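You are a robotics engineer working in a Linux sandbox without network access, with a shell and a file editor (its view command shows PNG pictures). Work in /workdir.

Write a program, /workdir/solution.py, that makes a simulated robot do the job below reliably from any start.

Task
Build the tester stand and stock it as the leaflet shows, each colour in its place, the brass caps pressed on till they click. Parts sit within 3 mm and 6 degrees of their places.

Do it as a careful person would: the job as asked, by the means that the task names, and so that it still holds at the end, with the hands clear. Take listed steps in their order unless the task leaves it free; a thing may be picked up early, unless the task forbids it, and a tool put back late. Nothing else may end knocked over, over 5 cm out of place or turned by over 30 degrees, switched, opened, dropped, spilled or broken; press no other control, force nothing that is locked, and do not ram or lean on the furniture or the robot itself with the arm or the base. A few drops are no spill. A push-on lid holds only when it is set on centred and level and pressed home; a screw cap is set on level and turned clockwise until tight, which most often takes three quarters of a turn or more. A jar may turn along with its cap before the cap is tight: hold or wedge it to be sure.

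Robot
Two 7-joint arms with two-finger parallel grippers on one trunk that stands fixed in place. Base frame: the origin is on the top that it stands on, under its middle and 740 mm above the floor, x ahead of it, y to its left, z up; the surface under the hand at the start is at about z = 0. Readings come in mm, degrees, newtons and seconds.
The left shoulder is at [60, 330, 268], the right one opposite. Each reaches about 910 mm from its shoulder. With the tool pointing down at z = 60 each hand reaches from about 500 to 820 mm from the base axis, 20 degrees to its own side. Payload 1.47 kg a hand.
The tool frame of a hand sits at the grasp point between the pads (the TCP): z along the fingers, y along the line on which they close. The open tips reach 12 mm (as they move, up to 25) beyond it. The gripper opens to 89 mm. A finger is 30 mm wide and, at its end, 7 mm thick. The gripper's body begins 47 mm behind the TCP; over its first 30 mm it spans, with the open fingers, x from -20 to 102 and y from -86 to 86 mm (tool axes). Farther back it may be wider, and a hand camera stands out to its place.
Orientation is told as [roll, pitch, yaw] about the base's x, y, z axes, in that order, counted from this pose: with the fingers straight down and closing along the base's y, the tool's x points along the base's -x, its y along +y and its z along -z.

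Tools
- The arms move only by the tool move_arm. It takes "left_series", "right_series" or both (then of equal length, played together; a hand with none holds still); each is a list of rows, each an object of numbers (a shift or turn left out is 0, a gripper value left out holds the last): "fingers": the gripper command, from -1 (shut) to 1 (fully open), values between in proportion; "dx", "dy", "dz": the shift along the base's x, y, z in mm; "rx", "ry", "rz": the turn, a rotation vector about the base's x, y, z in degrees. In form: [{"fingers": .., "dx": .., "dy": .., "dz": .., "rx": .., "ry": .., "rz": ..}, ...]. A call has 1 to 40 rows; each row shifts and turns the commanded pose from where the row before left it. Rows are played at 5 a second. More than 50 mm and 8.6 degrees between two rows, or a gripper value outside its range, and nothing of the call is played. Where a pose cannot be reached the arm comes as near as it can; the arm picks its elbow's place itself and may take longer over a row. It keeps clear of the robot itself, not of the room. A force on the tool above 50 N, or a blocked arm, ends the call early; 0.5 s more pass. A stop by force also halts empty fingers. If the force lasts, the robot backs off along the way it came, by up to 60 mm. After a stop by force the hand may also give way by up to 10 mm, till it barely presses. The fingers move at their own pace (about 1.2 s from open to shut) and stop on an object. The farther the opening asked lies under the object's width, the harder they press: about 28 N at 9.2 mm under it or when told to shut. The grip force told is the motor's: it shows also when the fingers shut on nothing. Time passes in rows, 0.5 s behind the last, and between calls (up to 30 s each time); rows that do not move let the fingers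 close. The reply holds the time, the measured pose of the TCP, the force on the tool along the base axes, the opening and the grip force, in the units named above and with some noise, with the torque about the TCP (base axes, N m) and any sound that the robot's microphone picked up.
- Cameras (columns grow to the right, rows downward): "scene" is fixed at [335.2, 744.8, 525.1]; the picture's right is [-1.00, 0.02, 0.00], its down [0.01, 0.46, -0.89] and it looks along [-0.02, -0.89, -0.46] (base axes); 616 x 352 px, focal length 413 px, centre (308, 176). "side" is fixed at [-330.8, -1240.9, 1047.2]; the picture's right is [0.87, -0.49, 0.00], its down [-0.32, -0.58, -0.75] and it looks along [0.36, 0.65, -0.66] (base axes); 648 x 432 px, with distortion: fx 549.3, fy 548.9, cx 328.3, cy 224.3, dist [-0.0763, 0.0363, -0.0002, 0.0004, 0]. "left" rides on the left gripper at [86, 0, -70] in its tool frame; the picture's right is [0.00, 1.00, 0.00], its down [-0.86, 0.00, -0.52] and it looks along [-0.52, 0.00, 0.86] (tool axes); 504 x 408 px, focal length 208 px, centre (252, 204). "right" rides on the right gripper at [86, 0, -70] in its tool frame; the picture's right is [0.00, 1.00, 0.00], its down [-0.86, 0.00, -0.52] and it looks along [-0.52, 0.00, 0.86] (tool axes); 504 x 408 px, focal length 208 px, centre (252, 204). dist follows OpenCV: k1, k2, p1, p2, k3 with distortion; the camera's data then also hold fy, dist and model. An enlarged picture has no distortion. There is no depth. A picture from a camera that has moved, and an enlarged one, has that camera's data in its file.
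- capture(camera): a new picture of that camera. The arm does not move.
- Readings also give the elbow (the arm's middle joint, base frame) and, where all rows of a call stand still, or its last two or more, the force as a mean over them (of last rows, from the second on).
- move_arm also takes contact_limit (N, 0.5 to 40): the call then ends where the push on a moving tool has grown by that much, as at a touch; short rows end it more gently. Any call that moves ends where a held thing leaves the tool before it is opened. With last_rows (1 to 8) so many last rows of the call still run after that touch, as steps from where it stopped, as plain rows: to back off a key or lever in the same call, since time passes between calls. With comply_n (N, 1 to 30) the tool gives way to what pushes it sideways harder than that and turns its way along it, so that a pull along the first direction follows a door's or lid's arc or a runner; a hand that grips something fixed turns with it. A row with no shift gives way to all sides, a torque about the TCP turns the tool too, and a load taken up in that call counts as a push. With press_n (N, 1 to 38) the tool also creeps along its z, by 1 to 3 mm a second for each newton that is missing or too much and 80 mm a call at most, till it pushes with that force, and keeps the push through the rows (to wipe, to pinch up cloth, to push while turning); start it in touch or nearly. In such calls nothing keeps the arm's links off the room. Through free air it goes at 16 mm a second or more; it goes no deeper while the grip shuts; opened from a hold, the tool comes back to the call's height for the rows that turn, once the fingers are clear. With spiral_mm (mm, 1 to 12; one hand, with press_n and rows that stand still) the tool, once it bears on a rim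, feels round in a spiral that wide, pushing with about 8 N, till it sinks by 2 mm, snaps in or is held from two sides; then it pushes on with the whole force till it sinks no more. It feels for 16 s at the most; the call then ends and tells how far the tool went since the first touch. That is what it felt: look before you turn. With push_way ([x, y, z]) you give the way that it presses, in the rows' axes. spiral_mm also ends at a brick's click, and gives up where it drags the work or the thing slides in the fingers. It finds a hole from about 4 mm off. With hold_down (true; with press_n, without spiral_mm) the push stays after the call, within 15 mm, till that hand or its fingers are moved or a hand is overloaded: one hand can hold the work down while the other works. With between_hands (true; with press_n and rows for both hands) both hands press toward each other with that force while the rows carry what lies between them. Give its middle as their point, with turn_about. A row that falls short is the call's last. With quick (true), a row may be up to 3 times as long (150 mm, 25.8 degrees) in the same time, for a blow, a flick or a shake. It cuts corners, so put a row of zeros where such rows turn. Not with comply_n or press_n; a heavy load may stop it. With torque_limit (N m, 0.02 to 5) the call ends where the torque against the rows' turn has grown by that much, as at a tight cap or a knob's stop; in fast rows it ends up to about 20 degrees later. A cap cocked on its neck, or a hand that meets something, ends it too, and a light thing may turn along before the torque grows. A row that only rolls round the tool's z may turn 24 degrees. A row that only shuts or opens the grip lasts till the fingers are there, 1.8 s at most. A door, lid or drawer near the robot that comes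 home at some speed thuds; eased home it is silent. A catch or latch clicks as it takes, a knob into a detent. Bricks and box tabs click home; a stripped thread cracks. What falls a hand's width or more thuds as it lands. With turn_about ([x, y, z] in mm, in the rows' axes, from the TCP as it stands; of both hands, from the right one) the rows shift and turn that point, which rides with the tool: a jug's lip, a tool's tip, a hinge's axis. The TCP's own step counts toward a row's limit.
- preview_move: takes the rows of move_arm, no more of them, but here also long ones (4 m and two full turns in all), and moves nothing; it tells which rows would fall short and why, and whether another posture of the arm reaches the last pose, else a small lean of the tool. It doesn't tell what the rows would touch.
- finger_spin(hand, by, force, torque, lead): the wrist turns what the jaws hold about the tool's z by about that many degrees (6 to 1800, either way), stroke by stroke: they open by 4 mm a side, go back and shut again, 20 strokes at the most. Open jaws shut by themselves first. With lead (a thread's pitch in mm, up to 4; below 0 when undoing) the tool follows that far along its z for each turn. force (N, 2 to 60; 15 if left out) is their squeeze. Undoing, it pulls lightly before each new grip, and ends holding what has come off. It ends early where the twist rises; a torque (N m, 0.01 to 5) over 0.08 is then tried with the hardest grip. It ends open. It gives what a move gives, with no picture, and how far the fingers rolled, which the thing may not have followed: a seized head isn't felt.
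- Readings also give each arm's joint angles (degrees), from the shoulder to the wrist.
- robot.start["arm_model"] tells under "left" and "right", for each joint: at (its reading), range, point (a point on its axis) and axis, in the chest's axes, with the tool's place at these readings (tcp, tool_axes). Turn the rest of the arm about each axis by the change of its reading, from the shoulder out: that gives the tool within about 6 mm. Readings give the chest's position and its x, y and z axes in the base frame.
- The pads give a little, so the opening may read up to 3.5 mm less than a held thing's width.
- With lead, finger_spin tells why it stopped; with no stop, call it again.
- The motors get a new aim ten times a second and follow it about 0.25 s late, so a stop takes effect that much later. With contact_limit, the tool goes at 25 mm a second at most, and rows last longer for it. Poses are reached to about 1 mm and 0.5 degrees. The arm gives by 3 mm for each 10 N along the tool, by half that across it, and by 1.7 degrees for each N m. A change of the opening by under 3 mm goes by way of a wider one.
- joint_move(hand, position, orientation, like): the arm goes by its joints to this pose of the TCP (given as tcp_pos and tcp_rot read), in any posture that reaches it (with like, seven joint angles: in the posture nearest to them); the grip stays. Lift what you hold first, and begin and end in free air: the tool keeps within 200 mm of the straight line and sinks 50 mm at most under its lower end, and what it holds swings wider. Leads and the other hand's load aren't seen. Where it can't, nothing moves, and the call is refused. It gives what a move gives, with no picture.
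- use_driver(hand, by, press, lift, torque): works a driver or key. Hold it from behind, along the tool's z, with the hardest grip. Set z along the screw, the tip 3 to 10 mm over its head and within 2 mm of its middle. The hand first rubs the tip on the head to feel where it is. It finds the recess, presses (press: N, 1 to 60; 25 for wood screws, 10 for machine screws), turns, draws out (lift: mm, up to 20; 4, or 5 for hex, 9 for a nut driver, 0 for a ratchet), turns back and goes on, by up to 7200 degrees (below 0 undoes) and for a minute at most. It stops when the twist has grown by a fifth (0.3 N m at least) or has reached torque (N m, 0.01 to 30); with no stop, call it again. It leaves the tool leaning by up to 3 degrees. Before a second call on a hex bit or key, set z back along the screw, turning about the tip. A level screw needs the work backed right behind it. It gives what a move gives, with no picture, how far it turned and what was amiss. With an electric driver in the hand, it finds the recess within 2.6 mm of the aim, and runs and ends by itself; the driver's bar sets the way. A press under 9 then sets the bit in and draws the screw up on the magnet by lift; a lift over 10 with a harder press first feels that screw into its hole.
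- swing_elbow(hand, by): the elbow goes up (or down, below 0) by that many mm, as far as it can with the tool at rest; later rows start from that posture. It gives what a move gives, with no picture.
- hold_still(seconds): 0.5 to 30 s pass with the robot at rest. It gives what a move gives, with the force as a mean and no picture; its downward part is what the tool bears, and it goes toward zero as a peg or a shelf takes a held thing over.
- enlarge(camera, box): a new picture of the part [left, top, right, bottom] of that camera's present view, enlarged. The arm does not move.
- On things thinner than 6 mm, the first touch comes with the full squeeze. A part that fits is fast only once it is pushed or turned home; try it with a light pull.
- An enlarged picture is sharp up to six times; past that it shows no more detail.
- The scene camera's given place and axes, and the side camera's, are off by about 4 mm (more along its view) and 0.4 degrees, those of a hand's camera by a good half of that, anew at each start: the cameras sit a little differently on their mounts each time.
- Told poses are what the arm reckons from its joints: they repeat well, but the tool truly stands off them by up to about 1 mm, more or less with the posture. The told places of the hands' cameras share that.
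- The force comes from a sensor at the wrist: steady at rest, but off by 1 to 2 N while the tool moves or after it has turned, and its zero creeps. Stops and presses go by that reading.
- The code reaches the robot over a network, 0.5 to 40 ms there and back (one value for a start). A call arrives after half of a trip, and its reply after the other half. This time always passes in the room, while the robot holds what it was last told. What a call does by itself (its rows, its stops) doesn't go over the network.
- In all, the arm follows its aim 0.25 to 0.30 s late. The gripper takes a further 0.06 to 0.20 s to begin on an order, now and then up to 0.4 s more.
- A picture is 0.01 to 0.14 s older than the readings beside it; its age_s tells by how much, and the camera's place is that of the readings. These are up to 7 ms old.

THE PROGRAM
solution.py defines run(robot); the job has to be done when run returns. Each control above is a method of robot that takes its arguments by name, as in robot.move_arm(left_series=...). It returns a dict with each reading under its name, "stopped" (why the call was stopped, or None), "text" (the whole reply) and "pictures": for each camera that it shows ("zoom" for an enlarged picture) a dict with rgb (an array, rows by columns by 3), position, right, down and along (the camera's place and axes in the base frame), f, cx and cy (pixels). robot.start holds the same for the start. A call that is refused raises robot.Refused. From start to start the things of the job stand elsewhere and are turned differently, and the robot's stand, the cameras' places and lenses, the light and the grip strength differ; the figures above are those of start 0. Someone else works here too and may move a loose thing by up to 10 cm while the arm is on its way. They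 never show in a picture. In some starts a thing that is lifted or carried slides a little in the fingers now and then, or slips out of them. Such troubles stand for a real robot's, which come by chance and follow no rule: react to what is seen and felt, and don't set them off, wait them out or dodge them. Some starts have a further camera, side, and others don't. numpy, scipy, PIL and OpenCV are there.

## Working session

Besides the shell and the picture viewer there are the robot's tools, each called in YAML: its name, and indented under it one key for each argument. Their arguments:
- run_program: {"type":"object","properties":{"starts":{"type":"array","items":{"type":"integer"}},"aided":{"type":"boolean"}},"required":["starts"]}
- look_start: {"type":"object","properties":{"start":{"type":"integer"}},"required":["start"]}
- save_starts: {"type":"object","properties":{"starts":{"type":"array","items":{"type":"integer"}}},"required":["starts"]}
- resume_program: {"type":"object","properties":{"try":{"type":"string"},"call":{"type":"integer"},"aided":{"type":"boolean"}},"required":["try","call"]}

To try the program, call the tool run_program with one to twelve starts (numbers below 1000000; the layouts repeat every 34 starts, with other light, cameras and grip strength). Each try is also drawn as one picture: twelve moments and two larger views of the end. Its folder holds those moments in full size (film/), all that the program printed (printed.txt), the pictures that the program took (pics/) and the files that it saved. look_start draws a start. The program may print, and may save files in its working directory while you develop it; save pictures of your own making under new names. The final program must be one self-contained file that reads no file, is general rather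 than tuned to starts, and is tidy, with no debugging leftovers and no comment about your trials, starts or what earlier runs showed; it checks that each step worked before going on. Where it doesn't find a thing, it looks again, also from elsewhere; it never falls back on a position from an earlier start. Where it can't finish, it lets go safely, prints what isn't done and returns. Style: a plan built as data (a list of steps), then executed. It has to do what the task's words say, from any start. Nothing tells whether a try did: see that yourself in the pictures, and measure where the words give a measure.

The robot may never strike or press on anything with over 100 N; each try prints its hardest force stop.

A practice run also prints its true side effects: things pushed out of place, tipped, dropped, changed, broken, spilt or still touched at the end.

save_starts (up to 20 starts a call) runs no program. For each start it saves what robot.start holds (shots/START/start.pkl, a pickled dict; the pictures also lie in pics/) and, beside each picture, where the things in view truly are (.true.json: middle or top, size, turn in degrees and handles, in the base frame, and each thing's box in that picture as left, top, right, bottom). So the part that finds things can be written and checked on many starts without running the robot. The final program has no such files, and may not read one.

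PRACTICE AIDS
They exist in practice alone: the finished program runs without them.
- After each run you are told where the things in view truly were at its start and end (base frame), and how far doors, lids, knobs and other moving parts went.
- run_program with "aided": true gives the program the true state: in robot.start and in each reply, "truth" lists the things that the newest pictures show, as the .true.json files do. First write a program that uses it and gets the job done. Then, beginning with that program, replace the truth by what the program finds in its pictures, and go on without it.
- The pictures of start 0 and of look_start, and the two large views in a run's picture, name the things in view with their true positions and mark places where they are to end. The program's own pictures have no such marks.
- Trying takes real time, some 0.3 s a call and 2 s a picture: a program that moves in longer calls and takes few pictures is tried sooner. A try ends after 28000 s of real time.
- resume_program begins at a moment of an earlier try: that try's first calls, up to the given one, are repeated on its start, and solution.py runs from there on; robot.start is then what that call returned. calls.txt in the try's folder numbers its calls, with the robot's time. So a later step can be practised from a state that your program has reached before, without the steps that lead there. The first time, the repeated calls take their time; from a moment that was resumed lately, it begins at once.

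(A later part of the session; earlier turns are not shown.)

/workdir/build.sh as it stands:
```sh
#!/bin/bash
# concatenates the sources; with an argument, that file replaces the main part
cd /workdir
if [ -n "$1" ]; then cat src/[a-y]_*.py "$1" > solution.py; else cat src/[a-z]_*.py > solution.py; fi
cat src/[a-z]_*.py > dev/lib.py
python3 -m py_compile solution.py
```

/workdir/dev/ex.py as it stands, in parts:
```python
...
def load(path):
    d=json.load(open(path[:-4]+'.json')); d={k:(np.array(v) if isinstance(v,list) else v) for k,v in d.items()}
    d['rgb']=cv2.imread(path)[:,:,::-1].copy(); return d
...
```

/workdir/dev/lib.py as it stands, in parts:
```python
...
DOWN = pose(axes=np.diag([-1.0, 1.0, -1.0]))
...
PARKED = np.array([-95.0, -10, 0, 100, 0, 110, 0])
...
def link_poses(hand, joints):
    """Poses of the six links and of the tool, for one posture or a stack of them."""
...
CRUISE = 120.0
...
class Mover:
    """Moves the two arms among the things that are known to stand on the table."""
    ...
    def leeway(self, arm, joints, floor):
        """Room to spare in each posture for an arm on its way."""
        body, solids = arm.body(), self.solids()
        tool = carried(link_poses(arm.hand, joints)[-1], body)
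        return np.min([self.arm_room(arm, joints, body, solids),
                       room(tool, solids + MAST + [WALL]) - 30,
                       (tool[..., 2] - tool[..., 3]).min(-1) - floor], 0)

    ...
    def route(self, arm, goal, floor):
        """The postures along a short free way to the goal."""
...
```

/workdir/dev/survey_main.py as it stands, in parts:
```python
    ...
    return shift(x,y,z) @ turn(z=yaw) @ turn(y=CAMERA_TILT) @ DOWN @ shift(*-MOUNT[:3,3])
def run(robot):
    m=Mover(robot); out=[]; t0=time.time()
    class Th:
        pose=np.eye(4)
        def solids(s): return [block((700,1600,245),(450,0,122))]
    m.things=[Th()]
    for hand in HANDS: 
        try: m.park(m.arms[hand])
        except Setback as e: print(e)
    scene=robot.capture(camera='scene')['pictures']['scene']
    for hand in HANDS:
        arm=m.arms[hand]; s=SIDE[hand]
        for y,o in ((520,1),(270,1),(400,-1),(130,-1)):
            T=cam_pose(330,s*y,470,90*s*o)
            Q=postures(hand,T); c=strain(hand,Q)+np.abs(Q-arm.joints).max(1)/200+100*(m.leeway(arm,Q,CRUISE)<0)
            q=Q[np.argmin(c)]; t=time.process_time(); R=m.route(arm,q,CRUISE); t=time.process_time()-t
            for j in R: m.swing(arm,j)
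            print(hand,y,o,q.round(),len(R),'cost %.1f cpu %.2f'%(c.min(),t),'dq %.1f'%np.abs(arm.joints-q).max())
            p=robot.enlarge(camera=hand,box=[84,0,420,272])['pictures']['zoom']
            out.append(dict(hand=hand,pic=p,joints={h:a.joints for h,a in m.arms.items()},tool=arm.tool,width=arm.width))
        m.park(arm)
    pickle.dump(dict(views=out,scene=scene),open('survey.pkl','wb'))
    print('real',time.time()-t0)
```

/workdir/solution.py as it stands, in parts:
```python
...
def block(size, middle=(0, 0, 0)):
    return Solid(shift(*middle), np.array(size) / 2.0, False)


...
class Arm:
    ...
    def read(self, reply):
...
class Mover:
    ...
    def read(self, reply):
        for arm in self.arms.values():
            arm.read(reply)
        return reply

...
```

run_program:
  starts: [0,1,2,3,4,5,6,7,8,9,10,11]

```text
start 0: the program crashed; ended at 11 s after 9 calls; force stops 0; side effects: none; picture: runs/012_start0/film.png
truly, at the start (base frame, mm): tester stand base middle [292.0, -267.0, 13.0], turned -7.0 degrees; shelf cheek middle [235.0, -494.0, 49.0], turned -91.0 degrees; forked post middle [455.0, -499.0, 120.0], turned -91.0 degrees; shelf cheek middle [320.0, -496.0, 49.0], turned -91.0 degrees; forked post middle [456.0, -444.0, 120.0], turned -91.0 degrees; bottle shelf middle [274.0, -683.0, 16.0], turned 28.0 degrees; header sign middle [339.0, -551.0, 35.0], turned -1.0 degrees; purple serum tester middle [267.0, 249.0, 48.0], turned 44.0 degrees; purple cream tester middle [311.0, -96.0, 20.0], turned 43.0 degrees; purple name plate middle [331.0, -438.0, 26.0], turned -91.0 degrees; pink serum tester middle [337.0, 105.0, 57.0], turned -32.0 degrees; pink cream tester middle [261.0, -15.0,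 29.0], turned -43.0 degrees; pink name plate middle [221.0, -435.0, 26.0], turned -91.0 degrees; green serum tester middle [442.0, -114.0, 48.0], turned 42.0 degrees; green cream tester middle [405.0, 253.0, 20.0], turned 35.0 degrees; green name plate middle [386.0, -439.0, 26.0], turned -91.0 degrees
truly, at the end (base frame, mm): tester stand base middle [292.0, -267.0, 13.0], turned -7.0 degrees; shelf cheek middle [235.0, -494.0, 49.0], turned -91.0 degrees; forked post middle [455.0, -499.0, 120.0], turned -91.0 degrees; shelf cheek middle [320.0, -496.0, 49.0], turned -91.0 degrees; forked post middle [456.0, -444.0, 120.0], turned -91.0 degrees; bottle shelf middle [274.0, -683.0, 16.0], turned 28.0 degrees; header sign middle [339.0, -551.0, 35.0], turned -1.0 degrees; purple serum tester middle [267.0, 249.0, 48.0], turned 44.0 degrees; purple cream tester middle [311.0, -96.0, 20.0], turned 43.0 degrees; purple name plate middle [331.0, -438.0, 26.0], turned -91.0 degrees; pink serum tester middle [337.0, 105.0, 57.0], turned -32.0 degrees; pink cream tester middle [261.0, -15.0, 29.0], turned -43.0 degrees; pink name plate middle [221.0, -435.0, 26.0], turned -91.0 degrees; green serum tester middle [442.0, -114.0, 48.0], turned 42.0 degrees; green cream tester middle [405.0, 253.0, 20.0], turned 35.0 degrees; green name plate middle [386.0, -439.0, 26.0], turned -91.0 degrees
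no free way for the left arm
no free way for the right arm
left 520 1 [  25.  -17.  -68.  101.    8.  105. -128.] 1 cost 1.3 cpu 0.01 dq 0.3
left 270 1 [ 24. -45. -30. 132.  11.  88. -88.] 1 cost 1.6 cpu 0.01 dq 0.2
left 400 -1 [ 27. -37.  -4. 130. -31.  99. 112.] 1 cost 1.3 cpu 0.01 dq 3.3
left 130 -1 [ 92.  -4. -36.  98. -20. 110. 144.] 1 cost 0.9 cpu 0.01 dq 6.4
Traceback (most recent call last):
  File "solution.py", line 566, in run
    m.park(arm)
    ~~~~~~^^^^^
  File "solution.py", line 521, in park
    self.travel(arm, PARKED)
    ~~~~~~~~~~~^^^^^^^^^^^^^
  File "solution.py", line 516, in travel
    for joints in self.route(arm, goal, floor):
                  ~~~~~~~~~~^^^^^^^^^^^^^^^^^^
  File "solution.py", line 496, in route
    raise Setback(f"no free way for the {arm.hand} arm")
<run_path>.Setback: no free way for the left arm

start 1: the program crashed; ended at 11 s after 9 calls; force stops 0; side effects: none; picture: runs/012_start1/film.png
truly, at the start (base frame, mm): tester stand base middle [280.0, -220.0, 13.0], turned -90.0 degrees; shelf cheek middle [240.0, -495.0, 49.0], turned -90.0 degrees; forked post middle [460.0, -495.0, 120.0], turned -90.0 degrees; shelf cheek middle [325.0, -495.0, 49.0], turned -90.0 degrees; forked post middle [460.0, -440.0, 120.0], turned -90.0 degrees; bottle shelf middle [402.0, -681.0, 16.0], turned 14.0 degrees; header sign middle [345.0, -550.0, 35.0], turned 0.0 degrees; purple serum tester middle [117.0, 65.0, 48.0], turned -59.0 degrees; purple cream tester middle [142.0, -38.0, 20.0], turned 125.0 degrees; purple name plate middle [335.0, -437.0, 26.0], turned -90.0 degrees; pink serum tester middle [330.0, 288.0, 48.0], turned -73.0 degrees; pink cream tester middle [406.0, -26.0, 29.0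], turned -19.0 degrees; pink name plate middle [225.0, -437.0, 26.0], turned -90.0 degrees; green serum tester middle [66.0, -88.0, 48.0], turned 1.0 degrees; green cream tester middle [347.0, 157.0, 29.0], turned -104.0 degrees; green name plate middle [390.0, -437.0, 26.0], turned -90.0 degrees
truly, at the end (base frame, mm): tester stand base middle [280.0, -220.0, 13.0], turned -90.0 degrees; shelf cheek middle [240.0, -495.0, 49.0], turned -90.0 degrees; forked post middle [460.0, -495.0, 120.0], turned -90.0 degrees; shelf cheek middle [325.0, -495.0, 49.0], turned -90.0 degrees; forked post middle [460.0, -440.0, 120.0], turned -90.0 degrees; bottle shelf middle [402.0, -681.0, 16.0], turned 14.0 degrees; header sign middle [345.0, -550.0, 35.0], turned 0.0 degrees; purple serum tester middle [117.0, 65.0, 48.0], turned -59.0 degrees; purple cream tester middle [142.0, -38.0, 20.0], turned 125.0 degrees; purple name plate middle [335.0, -437.0, 26.0], turned -90.0 degrees; pink serum tester middle [330.0, 288.0, 48.0], turned -73.0 degrees; pink cream tester middle [406.0, -26.0, 29.0], turned -19.0 degrees; pink name plate middle [225.0, -437.0, 26.0], turned -90.0 degrees; green serum tester middle [66.0, -88.0, 48.0], turned 1.0 degrees; green cream tester middle [347.0, 157.0, 29.0], turned -104.0 degrees; green name plate middle [390.0, -437.0, 26.0], turned -90.0 degrees
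no free way for the left arm
no free way for the right arm
left 520 1 [  25.  -17.  -68.  101.    8.  105. -128.] 1 cost 1.2 cpu 0.01 dq 0.2
left 270 1 [ 24. -45. -30. 132.  11.  88. -88.] 1 cost 1.6 cpu 0.01 dq 0.1
left 400 -1 [ 27. -37.  -4. 130. -31.  99. 112.] 1 cost 1.3 cpu 0.01 dq 3.7
left 130 -1 [ 92.  -4. -36.  98. -20. 110. 144.] 1 cost 0.9 cpu 0.01 dq 6.3
Traceback (most recent call last):
  File "solution.py", line 566, in run
    m.park(arm)
    ~~~~~~^^^^^
  File "solution.py", line 521, in park
    self.travel(arm, PARKED)
    ~~~~~~~~~~~^^^^^^^^^^^^^
  File "solution.py", line 516, in travel
    for joints in self.route(arm, goal, floor):
                  ~~~~~~~~~~^^^^^^^^^^^^^^^^^^
  File "solution.py", line 496, in route
    raise Setback(f"no free way for the {arm.hand} arm")
<run_path>.Setback: no free way for the left arm

start 2: the program crashed; ended at 12 s after 9 calls; force stops 0; side effects: none; picture: runs/012_start2/film.png
truly, at the start (base frame, mm): tester stand base middle [415.0, -183.0, 13.0], turned 179.0 degrees; shelf cheek middle [240.0, -395.0, 49.0], turned -90.0 degrees; forked post middle [460.0, -395.0, 120.0], turned -90.0 degrees; shelf cheek middle [325.0, -395.0, 49.0], turned -90.0 degrees; forked post middle [460.0, -340.0, 120.0], turned -90.0 degrees; bottle shelf middle [378.0, -636.0, 10.0], turned -26.0 degrees; header sign middle [345.0, -450.0, 35.0], turned 0.0 degrees; purple serum tester middle [211.0, 158.0, 57.0], turned 77.0 degrees; purple cream tester middle [118.0, 193.0, 20.0], turned -121.0 degrees; purple name plate middle [335.0, -337.0, 26.0], turned -90.0 degrees; pink serum tester middle [234.0, 262.0, 57.0], turned 72.0 degrees; pink cream tester middle [132.0, -61.0, 20.0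], turned 107.0 degrees; pink name plate middle [225.0, -337.0, 26.0], turned -90.0 degrees; green serum tester middle [191.0, 90.0, 57.0], turned -29.0 degrees; green cream tester middle [429.0, 144.0, 29.0], turned 85.0 degrees; green name plate middle [390.0, -337.0, 26.0], turned -90.0 degrees
truly, at the end (base frame, mm): tester stand base middle [415.0, -183.0, 13.0], turned 179.0 degrees; shelf cheek middle [240.0, -395.0, 49.0], turned -90.0 degrees; forked post middle [460.0, -395.0, 120.0], turned -90.0 degrees; shelf cheek middle [325.0, -395.0, 49.0], turned -90.0 degrees; forked post middle [460.0, -340.0, 120.0], turned -90.0 degrees; bottle shelf middle [378.0, -636.0, 10.0], turned -26.0 degrees; header sign middle [345.0, -450.0, 35.0], turned 0.0 degrees; purple serum tester middle [211.0, 158.0, 57.0], turned 77.0 degrees; purple cream tester middle [118.0, 193.0, 20.0], turned -121.0 degrees; purple name plate middle [335.0, -337.0, 26.0], turned -90.0 degrees; pink serum tester middle [234.0, 262.0, 57.0], turned 72.0 degrees; pink cream tester middle [132.0, -61.0, 20.0], turned 107.0 degrees; pink name plate middle [225.0, -337.0, 26.0], turned -90.0 degrees; green serum tester middle [191.0, 90.0, 57.0], turned -29.0 degrees; green cream tester middle [429.0, 144.0, 29.0], turned 85.0 degrees; green name plate middle [390.0, -337.0, 26.0], turned -90.0 degrees
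no free way for the left arm
no free way for the right arm
left 520 1 [  25.  -17.  -68.  101.    8.  105. -128.] 1 cost 1.2 cpu 0.01 dq 0.6
left 270 1 [ 24. -45. -30. 132.  11.  88. -88.] 1 cost 1.6 cpu 0.01 dq 0.3
left 400 -1 [ 27. -37.  -4. 130. -31.  99. 112.] 1 cost 1.3 cpu 0.01 dq 3.5
left 130 -1 [ 92.  -4. -36.  98. -20. 110. 144.] 1 cost 0.9 cpu 0.01 dq 6.4
Traceback (most recent call last):
  File "solution.py", line 566, in run
    m.park(arm)
    ~~~~~~^^^^^
  File "solution.py", line 521, in park
    self.travel(arm, PARKED)
    ~~~~~~~~~~~^^^^^^^^^^^^^
  File "solution.py", line 516, in travel
    for joints in self.route(arm, goal, floor):
                  ~~~~~~~~~~^^^^^^^^^^^^^^^^^^
  File "solution.py", line 496, in route
    raise Setback(f"no free way for the {arm.hand} arm")
<run_path>.Setback: no free way for the left arm

start 3: the program crashed; ended at 12 s after 10 calls; force stops 0; side effects: none; picture: runs/012_start3/film.png
truly, at the start (base frame, mm): tester stand base middle [222.0, -107.0, 13.0], turned -95.0 degrees; shelf cheek middle [211.0, -392.0, 49.0], turned -94.0 degrees; forked post middle [430.0, -407.0, 120.0], turned -94.0 degrees; shelf cheek middle [296.0, -398.0, 49.0], turned -94.0 degrees; forked post middle [434.0, -352.0, 120.0], turned -94.0 degrees; bottle shelf middle [215.0, -515.0, 19.0], turned -5.0 degrees; header sign middle [312.0, -454.0, 35.0], turned -4.0 degrees; purple serum tester middle [155.0, 196.0, 57.0], turned 149.0 degrees; purple cream tester middle [34.0, 167.0, 20.0], turned -25.0 degrees; purple name plate middle [310.0, -340.0, 26.0], turned -94.0 degrees; pink serum tester middle [418.0, 354.0, 15.0], turned -179.0 degrees; pink cream tester middle [377.0, -111.0,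 20.0], turned -4.0 degrees; pink name plate middle [200.0, -333.0, 26.0], turned -94.0 degrees; green serum tester middle [438.0, -185.0, 48.0], turned 104.0 degrees; green cream tester middle [243.0, 174.0, 29.0], turned 143.0 degrees; green name plate middle [365.0, -344.0, 26.0], turned -94.0 degrees
truly, at the end (base frame, mm): tester stand base middle [222.0, -107.0, 13.0], turned -95.0 degrees; shelf cheek middle [211.0, -392.0, 49.0], turned -94.0 degrees; forked post middle [430.0, -407.0, 120.0], turned -94.0 degrees; shelf cheek middle [296.0, -398.0, 49.0], turned -94.0 degrees; forked post middle [434.0, -352.0, 120.0], turned -94.0 degrees; bottle shelf middle [215.0, -515.0, 19.0], turned -5.0 degrees; header sign middle [312.0, -454.0, 35.0], turned -4.0 degrees; purple serum tester middle [155.0, 196.0, 57.0], turned 149.0 degrees; purple cream tester middle [34.0, 167.0, 20.0], turned -25.0 degrees; purple name plate middle [310.0, -340.0, 26.0], turned -94.0 degrees; pink serum tester middle [418.0, 354.0, 15.0], turned -179.0 degrees; pink cream tester middle [377.0, -111.0, 20.0], turned -4.0 degrees; pink name plate middle [200.0, -333.0, 26.0], turned -94.0 degrees; green serum tester middle [438.0, -185.0, 48.0], turned 104.0 degrees; green cream tester middle [243.0, 174.0, 29.0], turned 143.0 degrees; green name plate middle [365.0, -344.0, 26.0], turned -94.0 degrees
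no free way for the left arm
no free way for the right arm
left 520 1 [  25.  -17.  -68.  101.    8.  105. -128.] 2 cost 1.3 cpu 0.03 dq 0.6
left 270 1 [ 24. -45. -30. 132.  11.  88. -88.] 1 cost 1.6 cpu 0.01 dq 0.2
left 400 -1 [ 27. -37.  -4. 130. -31.  99. 112.] 1 cost 1.3 cpu 0.01 dq 3.4
left 130 -1 [ 92.  -4. -36.  98. -20. 110. 144.] 1 cost 0.9 cpu 0.01 dq 5.7
Traceback (most recent call last):
  File "solution.py", line 566, in run
    m.park(arm)
    ~~~~~~^^^^^
  File "solution.py", line 521, in park
    self.travel(arm, PARKED)
    ~~~~~~~~~~~^^^^^^^^^^^^^
  File "solution.py", line 516, in travel
    for joints in self.route(arm, goal, floor):
                  ~~~~~~~~~~^^^^^^^^^^^^^^^^^^
  File "solution.py", line 496, in route
    raise Setback(f"no free way for the {arm.hand} arm")
<run_path>.Setback: no free way for the left arm

start 4: the program crashed; ended at 13 s after 9 calls; force stops 0; side effects: none; picture: runs/012_start4/film.png
truly, at the start (base frame, mm): tester stand base middle [228.0, -71.0, 13.0], turned -92.0 degrees; shelf cheek middle [194.0, -343.0, 49.0], turned -95.0 degrees; forked post middle [413.0, -361.0, 120.0], turned -95.0 degrees; shelf cheek middle [279.0, -350.0, 49.0], turned -95.0 degrees; forked post middle [418.0, -306.0, 120.0], turned -95.0 degrees; bottle shelf middle [283.0, -575.0, 15.0], turned 21.0 degrees; header sign middle [294.0, -406.0, 35.0], turned -5.0 degrees; purple serum tester middle [274.0, 229.0, 57.0], turned 162.0 degrees; purple cream tester middle [92.0, 76.0, 20.0], turned -3.0 degrees; purple name plate middle [294.0, -293.0, 26.0], turned -95.0 degrees; pink serum tester middle [334.0, 334.0, 57.0], turned 19.0 degrees; pink cream tester middle [270.0, 304.0, 29.0],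 turned 79.0 degrees; pink name plate middle [184.0, -284.0, 26.0], turned -95.0 degrees; green serum tester middle [348.0, 173.0, 57.0], turned 92.0 degrees; green cream tester middle [196.0, 302.0, 29.0], turned -160.0 degrees; green name plate middle [348.0, -297.0, 26.0], turned -95.0 degrees
truly, at the end (base frame, mm): tester stand base middle [228.0, -71.0, 13.0], turned -92.0 degrees; shelf cheek middle [194.0, -343.0, 49.0], turned -95.0 degrees; forked post middle [413.0, -361.0, 120.0], turned -95.0 degrees; shelf cheek middle [279.0, -350.0, 49.0], turned -95.0 degrees; forked post middle [418.0, -306.0, 120.0], turned -95.0 degrees; bottle shelf middle [283.0, -575.0, 15.0], turned 21.0 degrees; header sign middle [294.0, -406.0, 35.0], turned -5.0 degrees; purple serum tester middle [274.0, 229.0, 57.0], turned 162.0 degrees; purple cream tester middle [92.0, 76.0, 20.0], turned -3.0 degrees; purple name plate middle [294.0, -293.0, 26.0], turned -95.0 degrees; pink serum tester middle [334.0, 334.0, 57.0], turned 19.0 degrees; pink cream tester middle [270.0, 304.0, 29.0], turned 79.0 degrees; pink name plate middle [184.0, -284.0, 26.0], turned -95.0 degrees; green serum tester middle [348.0, 173.0, 57.0], turned 92.0 degrees; green cream tester middle [196.0, 302.0, 29.0], turned -160.0 degrees; green name plate middle [348.0, -297.0, 26.0], turned -95.0 degrees
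no free way for the left arm
no free way for the right arm
left 520 1 [  25.  -17.  -68.  101.    8.  105. -128.] 1 cost 1.1 cpu 0.01 dq 0.4
left 270 1 [ 24. -45. -30. 132.  11.  88. -88.] 1 cost 1.6 cpu 0.01 dq 0.3
left 400 -1 [ 27. -37.  -4. 130. -31.  99. 112.] 1 cost 1.3 cpu 0.01 dq 3.3
left 130 -1 [ 92.  -4. -36.  98. -20. 110. 144.] 1 cost 0.9 cpu 0.01 dq 6.8
Traceback (most recent call last):
  File "solution.py", line 566, in run
    m.park(arm)
    ~~~~~~^^^^^
  File "solution.py", line 521, in park
    self.travel(arm, PARKED)
    ~~~~~~~~~~~^^^^^^^^^^^^^
  File "solution.py", line 516, in travel
    for joints in self.route(arm, goal, floor):
                  ~~~~~~~~~~^^^^^^^^^^^^^^^^^^
  File "solution.py", line 496, in route
    raise Setback(f"no free way for the {arm.hand} arm")
<run_path>.Setback: no free way for the left arm

start 5: the program crashed; ended at 11 s after 9 calls; force stops 0; side effects: none; picture: runs/012_start5/film.png
truly, at the start (base frame, mm): tester stand base middle [262.0, -122.0, 13.0], turned -90.0 degrees; shelf cheek middle [240.0, -395.0, 49.0], turned -90.0 degrees; forked post middle [460.0, -395.0, 120.0], turned -90.0 degrees; shelf cheek middle [325.0, -395.0, 49.0], turned -90.0 degrees; forked post middle [460.0, -340.0, 120.0], turned -90.0 degrees; bottle shelf middle [377.0, -566.0, 17.0], turned -24.0 degrees; header sign middle [345.0, -450.0, 35.0], turned 0.0 degrees; purple serum tester middle [328.0, 198.0, 57.0], turned 125.0 degrees; purple cream tester middle [225.0, 415.0, 20.0], turned -7.0 degrees; purple name plate middle [335.0, -337.0, 26.0], turned -90.0 degrees; pink serum tester middle [353.0, 357.0, 48.0], turned 72.0 degrees; pink cream tester middle [367.0, 95.0, 29.0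], turned -115.0 degrees; pink name plate middle [225.0, -337.0, 26.0], turned -90.0 degrees; green serum tester middle [561.0, -168.0, 48.0], turned 38.0 degrees; green cream tester middle [140.0, 75.0, 20.0], turned -162.0 degrees; green name plate middle [390.0, -337.0, 26.0], turned -90.0 degrees
truly, at the end (base frame, mm): tester stand base middle [262.0, -122.0, 13.0], turned -90.0 degrees; shelf cheek middle [240.0, -395.0, 49.0], turned -90.0 degrees; forked post middle [460.0, -395.0, 120.0], turned -90.0 degrees; shelf cheek middle [325.0, -395.0, 49.0], turned -90.0 degrees; forked post middle [460.0, -340.0, 120.0], turned -90.0 degrees; bottle shelf middle [377.0, -566.0, 17.0], turned -24.0 degrees; header sign middle [345.0, -450.0, 35.0], turned 0.0 degrees; purple serum tester middle [328.0, 198.0, 57.0], turned 125.0 degrees; purple cream tester middle [225.0, 415.0, 20.0], turned -7.0 degrees; purple name plate middle [335.0, -337.0, 26.0], turned -90.0 degrees; pink serum tester middle [353.0, 357.0, 48.0], turned 72.0 degrees; pink cream tester middle [367.0, 95.0, 29.0], turned -115.0 degrees; pink name plate middle [225.0, -337.0, 26.0], turned -90.0 degrees; green serum tester middle [561.0, -168.0, 48.0], turned 38.0 degrees; green cream tester middle [140.0, 75.0, 20.0], turned -162.0 degrees; green name plate middle [390.0, -337.0, 26.0], turned -90.0 degrees
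no free way for the left arm
no free way for the right arm
left 520 1 [  25.  -17.  -68.  101.    8.  105. -128.] 1 cost 1.2 cpu 0.01 dq 0.2
left 270 1 [ 24. -45. -30. 132.  11.  88. -88.] 1 cost 1.6 cpu 0.01 dq 0.2
left 400 -1 [ 27. -37.  -4. 130. -31.  99. 112.] 1 cost 1.3 cpu 0.01 dq 3.5
left 130 -1 [ 92.  -4. -36.  98. -20. 110. 144.] 1 cost 0.9 cpu 0.01 dq 6.8
Traceback (most recent call last):
  File "solution.py", line 566, in run
    m.park(arm)
    ~~~~~~^^^^^
  File "solution.py", line 521, in park
    self.travel(arm, PARKED)
    ~~~~~~~~~~~^^^^^^^^^^^^^
  File "solution.py", line 516, in travel
    for joints in self.route(arm, goal, floor):
                  ~~~~~~~~~~^^^^^^^^^^^^^^^^^^
  File "solution.py", line 496, in route
    raise Setback(f"no free way for the {arm.hand} arm")
<run_path>.Setback: no free way for the left arm

start 6: the program crashed; ended at 13 s after 9 calls; force stops 0; side effects: none; picture: runs/012_start6/film.png
truly, at the start (base frame, mm): tester stand base middle [274.0, -233.0, 13.0], turned -93.0 degrees; shelf cheek middle [240.0, -495.0, 49.0], turned -90.0 degrees; forked post middle [460.0, -495.0, 120.0], turned -90.0 degrees; shelf cheek middle [325.0, -495.0, 49.0], turned -90.0 degrees; forked post middle [460.0, -440.0, 120.0], turned -90.0 degrees; bottle shelf middle [367.0, -616.0, 19.0], turned 6.0 degrees; header sign middle [345.0, -550.0, 35.0], turned 0.0 degrees; purple serum tester middle [233.0, 51.0, 57.0], turned -100.0 degrees; purple cream tester middle [137.0, 196.0, 20.0], turned 65.0 degrees; purple name plate middle [335.0, -437.0, 26.0], turned -90.0 degrees; pink serum tester middle [98.0, 126.0, 48.0], turned -89.0 degrees; pink cream tester middle [121.0, -29.0, 20.0],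 turned 167.0 degrees; pink name plate middle [225.0, -437.0, 26.0], turned -90.0 degrees; green serum tester middle [416.0, -166.0, 48.0], turned -36.0 degrees; green cream tester middle [302.0, 29.0, 29.0], turned -22.0 degrees; green name plate middle [390.0, -437.0, 26.0], turned -90.0 degrees
truly, at the end (base frame, mm): tester stand base middle [274.0, -233.0, 13.0], turned -93.0 degrees; shelf cheek middle [240.0, -495.0, 49.0], turned -90.0 degrees; forked post middle [460.0, -495.0, 120.0], turned -90.0 degrees; shelf cheek middle [325.0, -495.0, 49.0], turned -90.0 degrees; forked post middle [460.0, -440.0, 120.0], turned -90.0 degrees; bottle shelf middle [367.0, -616.0, 19.0], turned 6.0 degrees; header sign middle [345.0, -550.0, 35.0], turned 0.0 degrees; purple serum tester middle [233.0, 51.0, 57.0], turned -100.0 degrees; purple cream tester middle [137.0, 196.0, 20.0], turned 65.0 degrees; purple name plate middle [335.0, -437.0, 26.0], turned -90.0 degrees; pink serum tester middle [98.0, 126.0, 48.0], turned -89.0 degrees; pink cream tester middle [121.0, -29.0, 20.0], turned 167.0 degrees; pink name plate middle [225.0, -437.0, 26.0], turned -90.0 degrees; green serum tester middle [416.0, -166.0, 48.0], turned -36.0 degrees; green cream tester middle [302.0, 29.0, 29.0], turned -22.0 degrees; green name plate middle [390.0, -437.0, 26.0], turned -90.0 degrees
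no free way for the left arm
no free way for the right arm
left 520 1 [  25.  -17.  -68.  101.    8.  105. -128.] 1 cost 1.3 cpu 0.01 dq 0.2
left 270 1 [ 24. -45. -30. 132.  11.  88. -88.] 1 cost 1.6 cpu 0.01 dq 0.2
left 400 -1 [ 27. -37.  -4. 130. -31.  99. 112.] 1 cost 1.3 cpu 0.01 dq 3.1
left 130 -1 [ 92.  -4. -36.  98. -20. 110. 144.] 1 cost 0.9 cpu 0.01 dq 5.3
Traceback (most recent call last):
  File "solution.py", line 566, in run
    m.park(arm)
    ~~~~~~^^^^^
  File "solution.py", line 521, in park
    self.travel(arm, PARKED)
    ~~~~~~~~~~~^^^^^^^^^^^^^
  File "solution.py", line 516, in travel
    for joints in self.route(arm, goal, floor):
                  ~~~~~~~~~~^^^^^^^^^^^^^^^^^^
  File "solution.py", line 496, in route
    raise Setback(f"no free way for the {arm.hand} arm")
<run_path>.Setback: no free way for the left arm

start 7: the program crashed; ended at 11 s after 9 calls; force stops 0; side effects: none; picture: runs/012_start7/film.png
truly, at the start (base frame, mm): tester stand base middle [219.0, -110.0, 13.0], turned 8.0 degrees; shelf cheek middle [234.0, -394.0, 49.0], turned -91.0 degrees; forked post middle [454.0, -399.0, 120.0], turned -91.0 degrees; shelf cheek middle [319.0, -396.0, 49.0], turned -91.0 degrees; forked post middle [455.0, -344.0, 120.0], turned -91.0 degrees; bottle shelf middle [382.0, -543.0, 19.0], turned -165.0 degrees; header sign middle [338.0, -451.0, 35.0], turned -1.0 degrees; purple serum tester middle [495.0, 190.0, 39.0], turned -91.0 degrees; purple cream tester middle [357.0, 68.0, 29.0], turned 9.0 degrees; purple name plate middle [330.0, -338.0, 26.0], turned -91.0 degrees; pink serum tester middle [378.0, 135.0, 57.0], turned 76.0 degrees; pink cream tester middle [523.0, -121.0, 20.0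], turned 49.0 degrees; pink name plate middle [220.0, -335.0, 26.0], turned -91.0 degrees; green serum tester middle [424.0, -18.0, 48.0], turned 121.0 degrees; green cream tester middle [343.0, 344.0, 20.0], turned 110.0 degrees; green name plate middle [385.0, -339.0, 26.0], turned -91.0 degrees
truly, at the end (base frame, mm): tester stand base middle [219.0, -110.0, 13.0], turned 8.0 degrees; shelf cheek middle [234.0, -394.0, 49.0], turned -91.0 degrees; forked post middle [454.0, -399.0, 120.0], turned -91.0 degrees; shelf cheek middle [319.0, -396.0, 49.0], turned -91.0 degrees; forked post middle [455.0, -344.0, 120.0], turned -91.0 degrees; bottle shelf middle [382.0, -543.0, 19.0], turned -165.0 degrees; header sign middle [338.0, -451.0, 35.0], turned -1.0 degrees; purple serum tester middle [495.0, 190.0, 39.0], turned -91.0 degrees; purple cream tester middle [357.0, 68.0, 29.0], turned 9.0 degrees; purple name plate middle [330.0, -338.0, 26.0], turned -91.0 degrees; pink serum tester middle [378.0, 135.0, 57.0], turned 76.0 degrees; pink cream tester middle [523.0, -121.0, 20.0], turned 49.0 degrees; pink name plate middle [220.0, -335.0, 26.0], turned -91.0 degrees; green serum tester middle [424.0, -18.0, 48.0], turned 121.0 degrees; green cream tester middle [343.0, 344.0, 20.0], turned 110.0 degrees; green name plate middle [385.0, -339.0, 26.0], turned -91.0 degrees
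no free way for the left arm
no free way for the right arm
left 520 1 [  25.  -17.  -68.  101.    8.  105. -128.] 1 cost 1.2 cpu 0.01 dq 0.3
left 270 1 [ 24. -45. -30. 132.  11.  88. -88.] 1 cost 1.6 cpu 0.01 dq 0.3
left 400 -1 [ 27. -37.  -4. 130. -31.  99. 112.] 1 cost 1.3 cpu 0.01 dq 3.5
left 130 -1 [ 14.  -4.  39.  99. -17. 109. 140.] 1 cost 100.4 cpu 0.01 dq 1.4
Traceback (most recent call last):
  File "solution.py", line 566, in run
    m.park(arm)
    ~~~~~~^^^^^
  File "solution.py", line 521, in park
    self.travel(arm, PARKED)
    ~~~~~~~~~~~^^^^^^^^^^^^^
  File "solution.py", line 516, in travel
    for joints in self.route(arm, goal, floor):
                  ~~~~~~~~~~^^^^^^^^^^^^^^^^^^
  File "solution.py", line 496, in route
    raise Setback(f"no free way for the {arm.hand} arm")
<run_path>.Setback: no free way for the left arm

start 8: the program crashed; ended at 15 s after 12 calls; force stops 0; side effects: none; picture: runs/012_start8/film.png
truly, at the start (base frame, mm): tester stand base middle [270.0, 184.0, 13.0], turned -93.0 degrees; shelf cheek middle [240.0, -95.0, 49.0], turned -90.0 degrees; forked post middle [460.0, -95.0, 120.0], turned -90.0 degrees; shelf cheek middle [325.0, -95.0, 49.0], turned -90.0 degrees; forked post middle [460.0, -40.0, 120.0], turned -90.0 degrees; bottle shelf middle [434.0, -328.0, 10.0], turned -16.0 degrees; header sign middle [345.0, -150.0, 35.0], turned 0.0 degrees; purple serum tester middle [223.0, 407.0, 57.0], turned 136.0 degrees; purple cream tester middle [141.0, 555.0, 20.0], turned 37.0 degrees; purple name plate middle [335.0, -37.0, 26.0], turned -90.0 degrees; pink serum tester middle [405.0, 202.0, 48.0], turned -149.0 degrees; pink cream tester middle [378.0, 519.0, 29.0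], turned -105.0 degrees; pink name plate middle [225.0, -37.0, 26.0], turned -90.0 degrees; green serum tester middle [472.0, 678.0, 48.0], turned 175.0 degrees; green cream tester middle [237.0, 509.0, 29.0], turned 116.0 degrees; green name plate middle [390.0, -37.0, 26.0], turned -90.0 degrees
truly, at the end (base frame, mm): tester stand base middle [270.0, 184.0, 13.0], turned -93.0 degrees; shelf cheek middle [240.0, -95.0, 49.0], turned -90.0 degrees; forked post middle [460.0, -95.0, 120.0], turned -90.0 degrees; shelf cheek middle [325.0, -95.0, 49.0], turned -90.0 degrees; forked post middle [460.0, -40.0, 120.0], turned -90.0 degrees; bottle shelf middle [434.0, -328.0, 10.0], turned -16.0 degrees; header sign middle [345.0, -150.0, 35.0], turned 0.0 degrees; purple serum tester middle [223.0, 407.0, 57.0], turned 136.0 degrees; purple cream tester middle [141.0, 555.0, 20.0], turned 37.0 degrees; purple name plate middle [335.0, -37.0, 26.0], turned -90.0 degrees; pink serum tester middle [405.0, 202.0, 48.0], turned -149.0 degrees; pink cream tester middle [378.0, 519.0, 29.0], turned -105.0 degrees; pink name plate middle [225.0, -37.0, 26.0], turned -90.0 degrees; green serum tester middle [472.0, 678.0, 48.0], turned 175.0 degrees; green cream tester middle [237.0, 509.0, 29.0], turned 116.0 degrees; green name plate middle [390.0, -37.0, 26.0], turned -90.0 degrees
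no free way for the left arm
no free way for the right arm
left 520 1 [  25.  -17.  -68.  101.    8.  105. -128.] 2 cost 2.3 cpu 0.02 dq 0.3
left 270 1 [ 24. -45. -30. 132.  11.  88. -88.] 1 cost 1.6 cpu 0.01 dq 0.1
left 400 -1 [ 27. -37.  -4. 130. -31.  99. 112.] 1 cost 1.3 cpu 0.01 dq 3.4
Traceback (most recent call last):
  File "solution.py", line 562, in run
    for j in R: m.swing(arm,j)
                ~~~~~~~^^^^^^^
  File "solution.py", line 508, in swing
    return self.swing(arm, joints, splits - 1)
           ~~~~~~~~~~^^^^^^^^^^^^^^^^^^^^^^^^^
  File "solution.py", line 507, in swing
    self.swing(arm, (arm.joints + joints) / 2, splits - 1)
    ~~~~~~~~~~^^^^^^^^^^^^^^^^^^^^^^^^^^^^^^^^^^^^^^^^^^^^
  File "solution.py", line 506, in swing
    raise Setback(f"the {arm.hand} arm refused a move") from None
<run_path>.Setback: the left arm refused a move

start 9: the program crashed; ended at 10 s after 9 calls; force stops 0; side effects: none; picture: runs/012_start9/film.png
truly, at the start (base frame, mm): tester stand base middle [276.0, -108.0, 13.0], turned -90.0 degrees; shelf cheek middle [240.0, -395.0, 49.0], turned -90.0 degrees; forked post middle [460.0, -395.0, 120.0], turned -90.0 degrees; shelf cheek middle [325.0, -395.0, 49.0], turned -90.0 degrees; forked post middle [460.0, -340.0, 120.0], turned -90.0 degrees; bottle shelf middle [311.0, -556.0, 17.0], turned 10.0 degrees; header sign middle [345.0, -450.0, 35.0], turned 0.0 degrees; purple serum tester middle [542.0, -120.0, 48.0], turned -170.0 degrees; purple cream tester middle [276.0, 359.0, 20.0], turned 49.0 degrees; purple name plate middle [335.0, -337.0, 26.0], turned -90.0 degrees; pink serum tester middle [364.0, 369.0, 15.0], turned -175.0 degrees; pink cream tester middle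 [46.0, 88.0, 20.0], turned -21.0 degrees; pink name plate middle [225.0, -337.0, 26.0], turned -90.0 degrees; green serum tester middle [317.0, 205.0, 57.0], turned -65.0 degrees; green cream tester middle [439.0, 20.0, 20.0], turned -129.0 degrees; green name plate middle [390.0, -337.0, 26.0], turned -90.0 degrees
truly, at the end (base frame, mm): tester stand base middle [276.0, -108.0, 13.0], turned -90.0 degrees; shelf cheek middle [240.0, -395.0, 49.0], turned -90.0 degrees; forked post middle [460.0, -395.0, 120.0], turned -90.0 degrees; shelf cheek middle [325.0, -395.0, 49.0], turned -90.0 degrees; forked post middle [460.0, -340.0, 120.0], turned -90.0 degrees; bottle shelf middle [311.0, -556.0, 17.0], turned 10.0 degrees; header sign middle [345.0, -450.0, 35.0], turned 0.0 degrees; purple serum tester middle [542.0, -120.0, 48.0], turned -170.0 degrees; purple cream tester middle [276.0, 359.0, 20.0], turned 49.0 degrees; purple name plate middle [335.0, -337.0, 26.0], turned -90.0 degrees; pink serum tester middle [364.0, 369.0, 15.0], turned -175.0 degrees; pink cream tester middle [46.0, 88.0, 20.0], turned -21.0 degrees; pink name plate middle [225.0, -337.0, 26.0], turned -90.0 degrees; green serum tester middle [317.0, 205.0, 57.0], turned -65.0 degrees; green cream tester middle [439.0, 20.0, 20.0], turned -129.0 degrees; green name plate middle [390.0, -337.0, 26.0], turned -90.0 degrees
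no free way for the left arm
no free way for the right arm
left 520 1 [  25.  -17.  -68.  101.    8.  105. -128.] 1 cost 1.1 cpu 0.01 dq 0.4
left 270 1 [ 24. -45. -30. 132.  11.  88. -88.] 1 cost 1.6 cpu 0.01 dq 0.1
left 400 -1 [ 27. -37.  -4. 130. -31.  99. 112.] 1 cost 1.3 cpu 0.01 dq 3.3
left 130 -1 [ 14.  -4.  39.  99. -17. 109. 140.] 1 cost 100.4 cpu 0.01 dq 1.3
Traceback (most recent call last):
  File "solution.py", line 566, in run
    m.park(arm)
    ~~~~~~^^^^^
  File "solution.py", line 521, in park
    self.travel(arm, PARKED)
    ~~~~~~~~~~~^^^^^^^^^^^^^
  File "solution.py", line 516, in travel
    for joints in self.route(arm, goal, floor):
                  ~~~~~~~~~~^^^^^^^^^^^^^^^^^^
  File "solution.py", line 496, in route
    raise Setback(f"no free way for the {arm.hand} arm")
<run_path>.Setback: no free way for the left arm

start 10: the program crashed; ended at 10 s after 9 calls; force stops 0; side effects: none; picture: runs/012_start10/film.png
truly, at the start (base frame, mm): tester stand base middle [280.0, -120.0, 13.0], turned -90.0 degrees; shelf cheek middle [249.0, -395.0, 49.0], turned -92.0 degrees; forked post middle [469.0, -401.0, 120.0], turned -92.0 degrees; shelf cheek middle [334.0, -397.0, 49.0], turned -92.0 degrees; forked post middle [470.0, -346.0, 120.0], turned -92.0 degrees; bottle shelf middle [441.0, -578.0, 17.0], turned -144.0 degrees; header sign middle [352.0, -453.0, 35.0], turned -2.0 degrees; purple serum tester middle [146.0, 35.0, 48.0], turned 159.0 degrees; purple cream tester middle [209.0, 131.0, 29.0], turned 26.0 degrees; purple name plate middle [345.0, -339.0, 26.0], turned -92.0 degrees; pink serum tester middle [406.0, 352.0, 48.0], turned -70.0 degrees; pink cream tester middle [434.0, 22.0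, 20.0], turned 178.0 degrees; pink name plate middle [235.0, -337.0, 26.0], turned -92.0 degrees; green serum tester middle [417.0, -179.0, 48.0], turned 24.0 degrees; green cream tester middle [363.0, 280.0, 29.0], turned -173.0 degrees; green name plate middle [400.0, -341.0, 26.0], turned -92.0 degrees
truly, at the end (base frame, mm): tester stand base middle [280.0, -120.0, 13.0], turned -90.0 degrees; shelf cheek middle [249.0, -395.0, 49.0], turned -92.0 degrees; forked post middle [469.0, -401.0, 120.0], turned -92.0 degrees; shelf cheek middle [334.0, -397.0, 49.0], turned -92.0 degrees; forked post middle [470.0, -346.0, 120.0], turned -92.0 degrees; bottle shelf middle [441.0, -578.0, 17.0], turned -144.0 degrees; header sign middle [352.0, -453.0, 35.0], turned -2.0 degrees; purple serum tester middle [146.0, 35.0, 48.0], turned 159.0 degrees; purple cream tester middle [209.0, 131.0, 29.0], turned 26.0 degrees; purple name plate middle [345.0, -339.0, 26.0], turned -92.0 degrees; pink serum tester middle [406.0, 352.0, 48.0], turned -70.0 degrees; pink cream tester middle [434.0, 22.0, 20.0], turned 178.0 degrees; pink name plate middle [235.0, -337.0, 26.0], turned -92.0 degrees; green serum tester middle [417.0, -179.0, 48.0], turned 24.0 degrees; green cream tester middle [363.0, 280.0, 29.0], turned -173.0 degrees; green name plate middle [400.0, -341.0, 26.0], turned -92.0 degrees
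no free way for the left arm
no free way for the right arm
left 520 1 [  25.  -17.  -68.  101.    8.  105. -128.] 1 cost 1.1 cpu 0.01 dq 0.4
left 270 1 [ 24. -45. -30. 132.  11.  88. -88.] 1 cost 1.6 cpu 0.01 dq 0.4
left 400 -1 [ 27. -37.  -4. 130. -31.  99. 112.] 1 cost 1.3 cpu 0.01 dq 3.5
left 130 -1 [ 92.  -4. -36.  98. -20. 110. 144.] 1 cost 0.9 cpu 0.01 dq 5.6
Traceback (most recent call last):
  File "solution.py", line 566, in run
    m.park(arm)
    ~~~~~~^^^^^
  File "solution.py", line 521, in park
    self.travel(arm, PARKED)
    ~~~~~~~~~~~^^^^^^^^^^^^^
  File "solution.py", line 516, in travel
    for joints in self.route(arm, goal, floor):
                  ~~~~~~~~~~^^^^^^^^^^^^^^^^^^
  File "solution.py", line 496, in route
    raise Setback(f"no free way for the {arm.hand} arm")
<run_path>.Setback: no free way for the left arm

start 11: the program crashed; ended at 11 s after 9 calls; force stops 0; side effects: none; picture: runs/012_start11/film.png
truly, at the start (base frame, mm): tester stand base middle [506.0, -273.0, 13.0], turned -9.0 degrees; shelf cheek middle [237.0, -498.0, 49.0], turned -89.0 degrees; forked post middle [457.0, -494.0, 120.0], turned -89.0 degrees; shelf cheek middle [322.0, -497.0, 49.0], turned -89.0 degrees; forked post middle [456.0, -439.0, 120.0], turned -89.0 degrees; bottle shelf middle [240.0, -691.0, 15.0], turned -28.0 degrees; header sign middle [343.0, -551.0, 35.0], turned 1.0 degrees; purple serum tester middle [396.0, 86.0, 57.0], turned 14.0 degrees; purple cream tester middle [147.0, 81.0, 20.0], turned -19.0 degrees; purple name plate middle [331.0, -438.0, 26.0], turned -89.0 degrees; pink serum tester middle [485.0, 172.0, 43.0], turned -24.0 degrees; pink cream tester middle [154.0, -131.0, 20.0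], turned -139.0 degrees; pink name plate middle [221.0, -441.0, 26.0], turned -89.0 degrees; green serum tester middle [249.0, 138.0, 57.0], turned -123.0 degrees; green cream tester middle [364.0, 140.0, 29.0], turned 12.0 degrees; green name plate middle [386.0, -437.0, 26.0], turned -89.0 degrees
truly, at the end (base frame, mm): tester stand base middle [506.0, -273.0, 13.0], turned -9.0 degrees; shelf cheek middle [237.0, -498.0, 49.0], turned -89.0 degrees; forked post middle [457.0, -494.0, 120.0], turned -89.0 degrees; shelf cheek middle [322.0, -497.0, 49.0], turned -89.0 degrees; forked post middle [456.0, -439.0, 120.0], turned -89.0 degrees; bottle shelf middle [240.0, -691.0, 15.0], turned -28.0 degrees; header sign middle [343.0, -551.0, 35.0], turned 1.0 degrees; purple serum tester middle [396.0, 86.0, 57.0], turned 14.0 degrees; purple cream tester middle [147.0, 81.0, 20.0], turned -19.0 degrees; purple name plate middle [331.0, -438.0, 26.0], turned -89.0 degrees; pink serum tester middle [485.0, 172.0, 43.0], turned -24.0 degrees; pink cream tester middle [154.0, -131.0, 20.0], turned -139.0 degrees; pink name plate middle [221.0, -441.0, 26.0], turned -89.0 degrees; green serum tester middle [249.0, 138.0, 57.0], turned -123.0 degrees; green cream tester middle [364.0, 140.0, 29.0], turned 12.0 degrees; green name plate middle [386.0, -437.0, 26.0], turned -89.0 degrees
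no free way for the left arm
no free way for the right arm
left 520 1 [  25.  -17.  -68.  101.    8.  105. -128.] 1 cost 1.2 cpu 0.01 dq 0.4
left 270 1 [ 24. -45. -30. 132.  11.  88. -88.] 1 cost 1.6 cpu 0.01 dq 0.2
left 400 -1 [ 27. -37.  -4. 130. -31.  99. 112.] 1 cost 1.3 cpu 0.01 dq 3.8
left 130 -1 [ 92.  -4. -36.  98. -20. 110. 144.] 1 cost 0.9 cpu 0.01 dq 6.4
Traceback (most recent call last):
  File "solution.py", line 566, in run
    m.park(arm)
    ~~~~~~^^^^^
  File "solution.py", line 521, in park
    self.travel(arm, PARKED)
    ~~~~~~~~~~~^^^^^^^^^^^^^
  File "solution.py", line 516, in travel
    for joints in self.route(arm, goal, floor):
                  ~~~~~~~~~~^^^^^^^^^^^^^^^^^^
  File "solution.py", line 496, in route
    raise Setback(f"no free way for the {arm.hand} arm")
<run_path>.Setback: no free way for the left arm
```

```bash
cd /workdir; for s in 0 1 2 3 4 5 6 7 8 9 10 11; do echo $s $(stat -c %y runs/012_start$s/pics/000_left.png | cut -c12-19) $(stat -c %y runs/012_start$s/film.png| cut -c12-19); done
cat > dev/mock.py <<'E'
import sys,pickle; sys.path[:0]=['/workdir/dev','/workdir']
from lib import *
class Mock:
    class Refused(Exception): pass
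    def __init__(s,n):
        s.start=pickle.load(open(f'/workdir/shots/{n}/start.pkl','rb')); s.st=dict(s.start); s.n=0
    def set(s,h,q):
        T=link_poses(h,q)[-1]
        s.st[h+'_tcp_pos']=T[:3,3].tolist(); s.st[h+'_tcp_rot']=Rotation.from_matrix((T@DOWN)[:3,:3]).as_euler('xyz',degrees=True).tolist(); s.st[h+'_joint angles']=list(q); s.n+=1
        return dict(s.st)
    def joint_move(s,hand,position,orientation,like): return s.set(hand,np.array(like))
    def capture(s,camera): return dict(pictures={camera:s.start['pictures'][camera]})
    def enlarge(s,camera,box): return dict(pictures={'zoom':s.start['pictures'][camera]})
E
python3 - <<'E'
import sys; sys.path[:0]=['/workdir/dev']
from mock import *
m=Mover(Mock(0)); a=m.arms['left']
print(m.leeway(a,np.array([a.joints,PARKED]),CRUISE))
Q=np.linspace(a.joints,PARKED,12); print(m.leeway(a,Q,CRUISE).round())
print(m.route(a,PARKED,CRUISE))
E
```

```text
0 00:00:00 00:00:00
1 00:00:00 00:00:00
2 00:00:00 00:00:00
3 00:00:00 00:00:00
4 00:00:00 00:00:00
5 00:00:00 00:00:00
6 00:00:00 00:00:00
7 00:00:00 00:00:00
8 00:00:00 00:00:00
9 00:00:00 00:00:00
10 00:00:00 00:00:00
11 00:00:00 00:00:00
[30. 30.]
[30. 30. 30. 30. 30. 30. 30. 30. 30. 30. 30. 30.]
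[[-14.74120343   1.89537947  10.93058461  98.14963183  -1.66005407
   86.46391384 -84.57836822]
 [-95.         -10.           0.         100.           0.
  110.           0.        ]]
```

```bash
cd /workdir; python3 - <<'E'
s=open('dev/survey_main.py').read()
s=s.replace("block((700,1600,245),(450,0,122))","block((500,1800,245),(550,0,122))")
s=s.replace("print(hand,y,o,","print(file=LOG,*(hand,y,o,").replace(".max())\n            p=",".max()))\n            p=")
s=s.replace("def run(robot):\n","def run(robot):\n    LOG=open('log.txt','w')\n")
s=s.replace("print('real',time.time()-t0)","print('real',t0%1000,time.time()%1000)")
open('dev/survey_main.py','w').write(s)
E
./build.sh dev/survey_main.py; mkdir -p /tmp/w; cd /tmp/w; python3 - <<'E'
import sys; sys.path[:0]=['/workdir/dev']
from mock import *
import solution
for n in range(20):
    r=Mock(n); solution.run(r); print(n,r.n)
print(open('log.txt').read())
E
```

```text
real 565.833705663681 566.1569635868073
0 15
real 566.159428358078 566.4279718399048
1 15
real 566.4335942268372 566.8264946937561
2 16
real 566.8300199508667 567.1770265102386
3 16
real 567.1802995204926 567.4659209251404
4 16
real 567.469331741333 567.7685606479645
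5 16
real 567.7711098194122 568.0582213401794
6 15
real 568.0615408420563 568.3372592926025
7 16
real 568.3410432338715 568.6025760173798
8 15
real 568.6098692417145 568.910796880722
9 16
real 568.9137561321259 569.1881844997406
10 16
real 569.1907274723053 569.4943859577179
11 16
real 569.497350692749 569.8174641132355
12 16
real 569.8199050426483 570.1164152622223
13 16
real 570.1190853118896 570.3874852657318
14 16
real 570.3900582790375 570.6507151126862
15 16
real 570.6531448364258 570.9128024578094
16 16
real 570.9157454967499 571.1645290851593
17 16
real 571.1672964096069 571.4268498420715
18 16
real 571.4292397499084 571.6765127182007
19 16
left 520 1 [ -33.   -5.  -20.  101.   18.  109. -140.] 1 cost 0.8 cpu 0.01 dq 0.0
left 270 1 [ -25.  -36.    2.  130.   30.   99. -112.] 1 cost 0.3 cpu 0.01 dq 0.0
left 400 -1 [ 17. -37.   2. 131. -28.  96. 108.] 1 cost 1.2 cpu 0.01 dq 0.0
left 130 -1 [ 14.  -4.  39.  99. -17. 109. 140.] 1 cost 0.4 cpu 0.01 dq 0.0
right 520 1 [ -33.   -5.  -20.  101.   18.  109. -140.] 1 cost 0.8 cpu 0.01 dq 0.0
right 270 1 [ -25.  -36.    2.  130.   30.   99. -112.] 1 cost 0.3 cpu 0.01 dq 0.0
right 400 -1 [ 17. -37.   2. 131. -28.  96. 108.] 1 cost 1.2 cpu 0.01 dq 0.0
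right 130 -1 [ 14.  -4.  39.  99. -17. 109. 140.] 1 cost 0.4 cpu 0.01 dq 0.0
```

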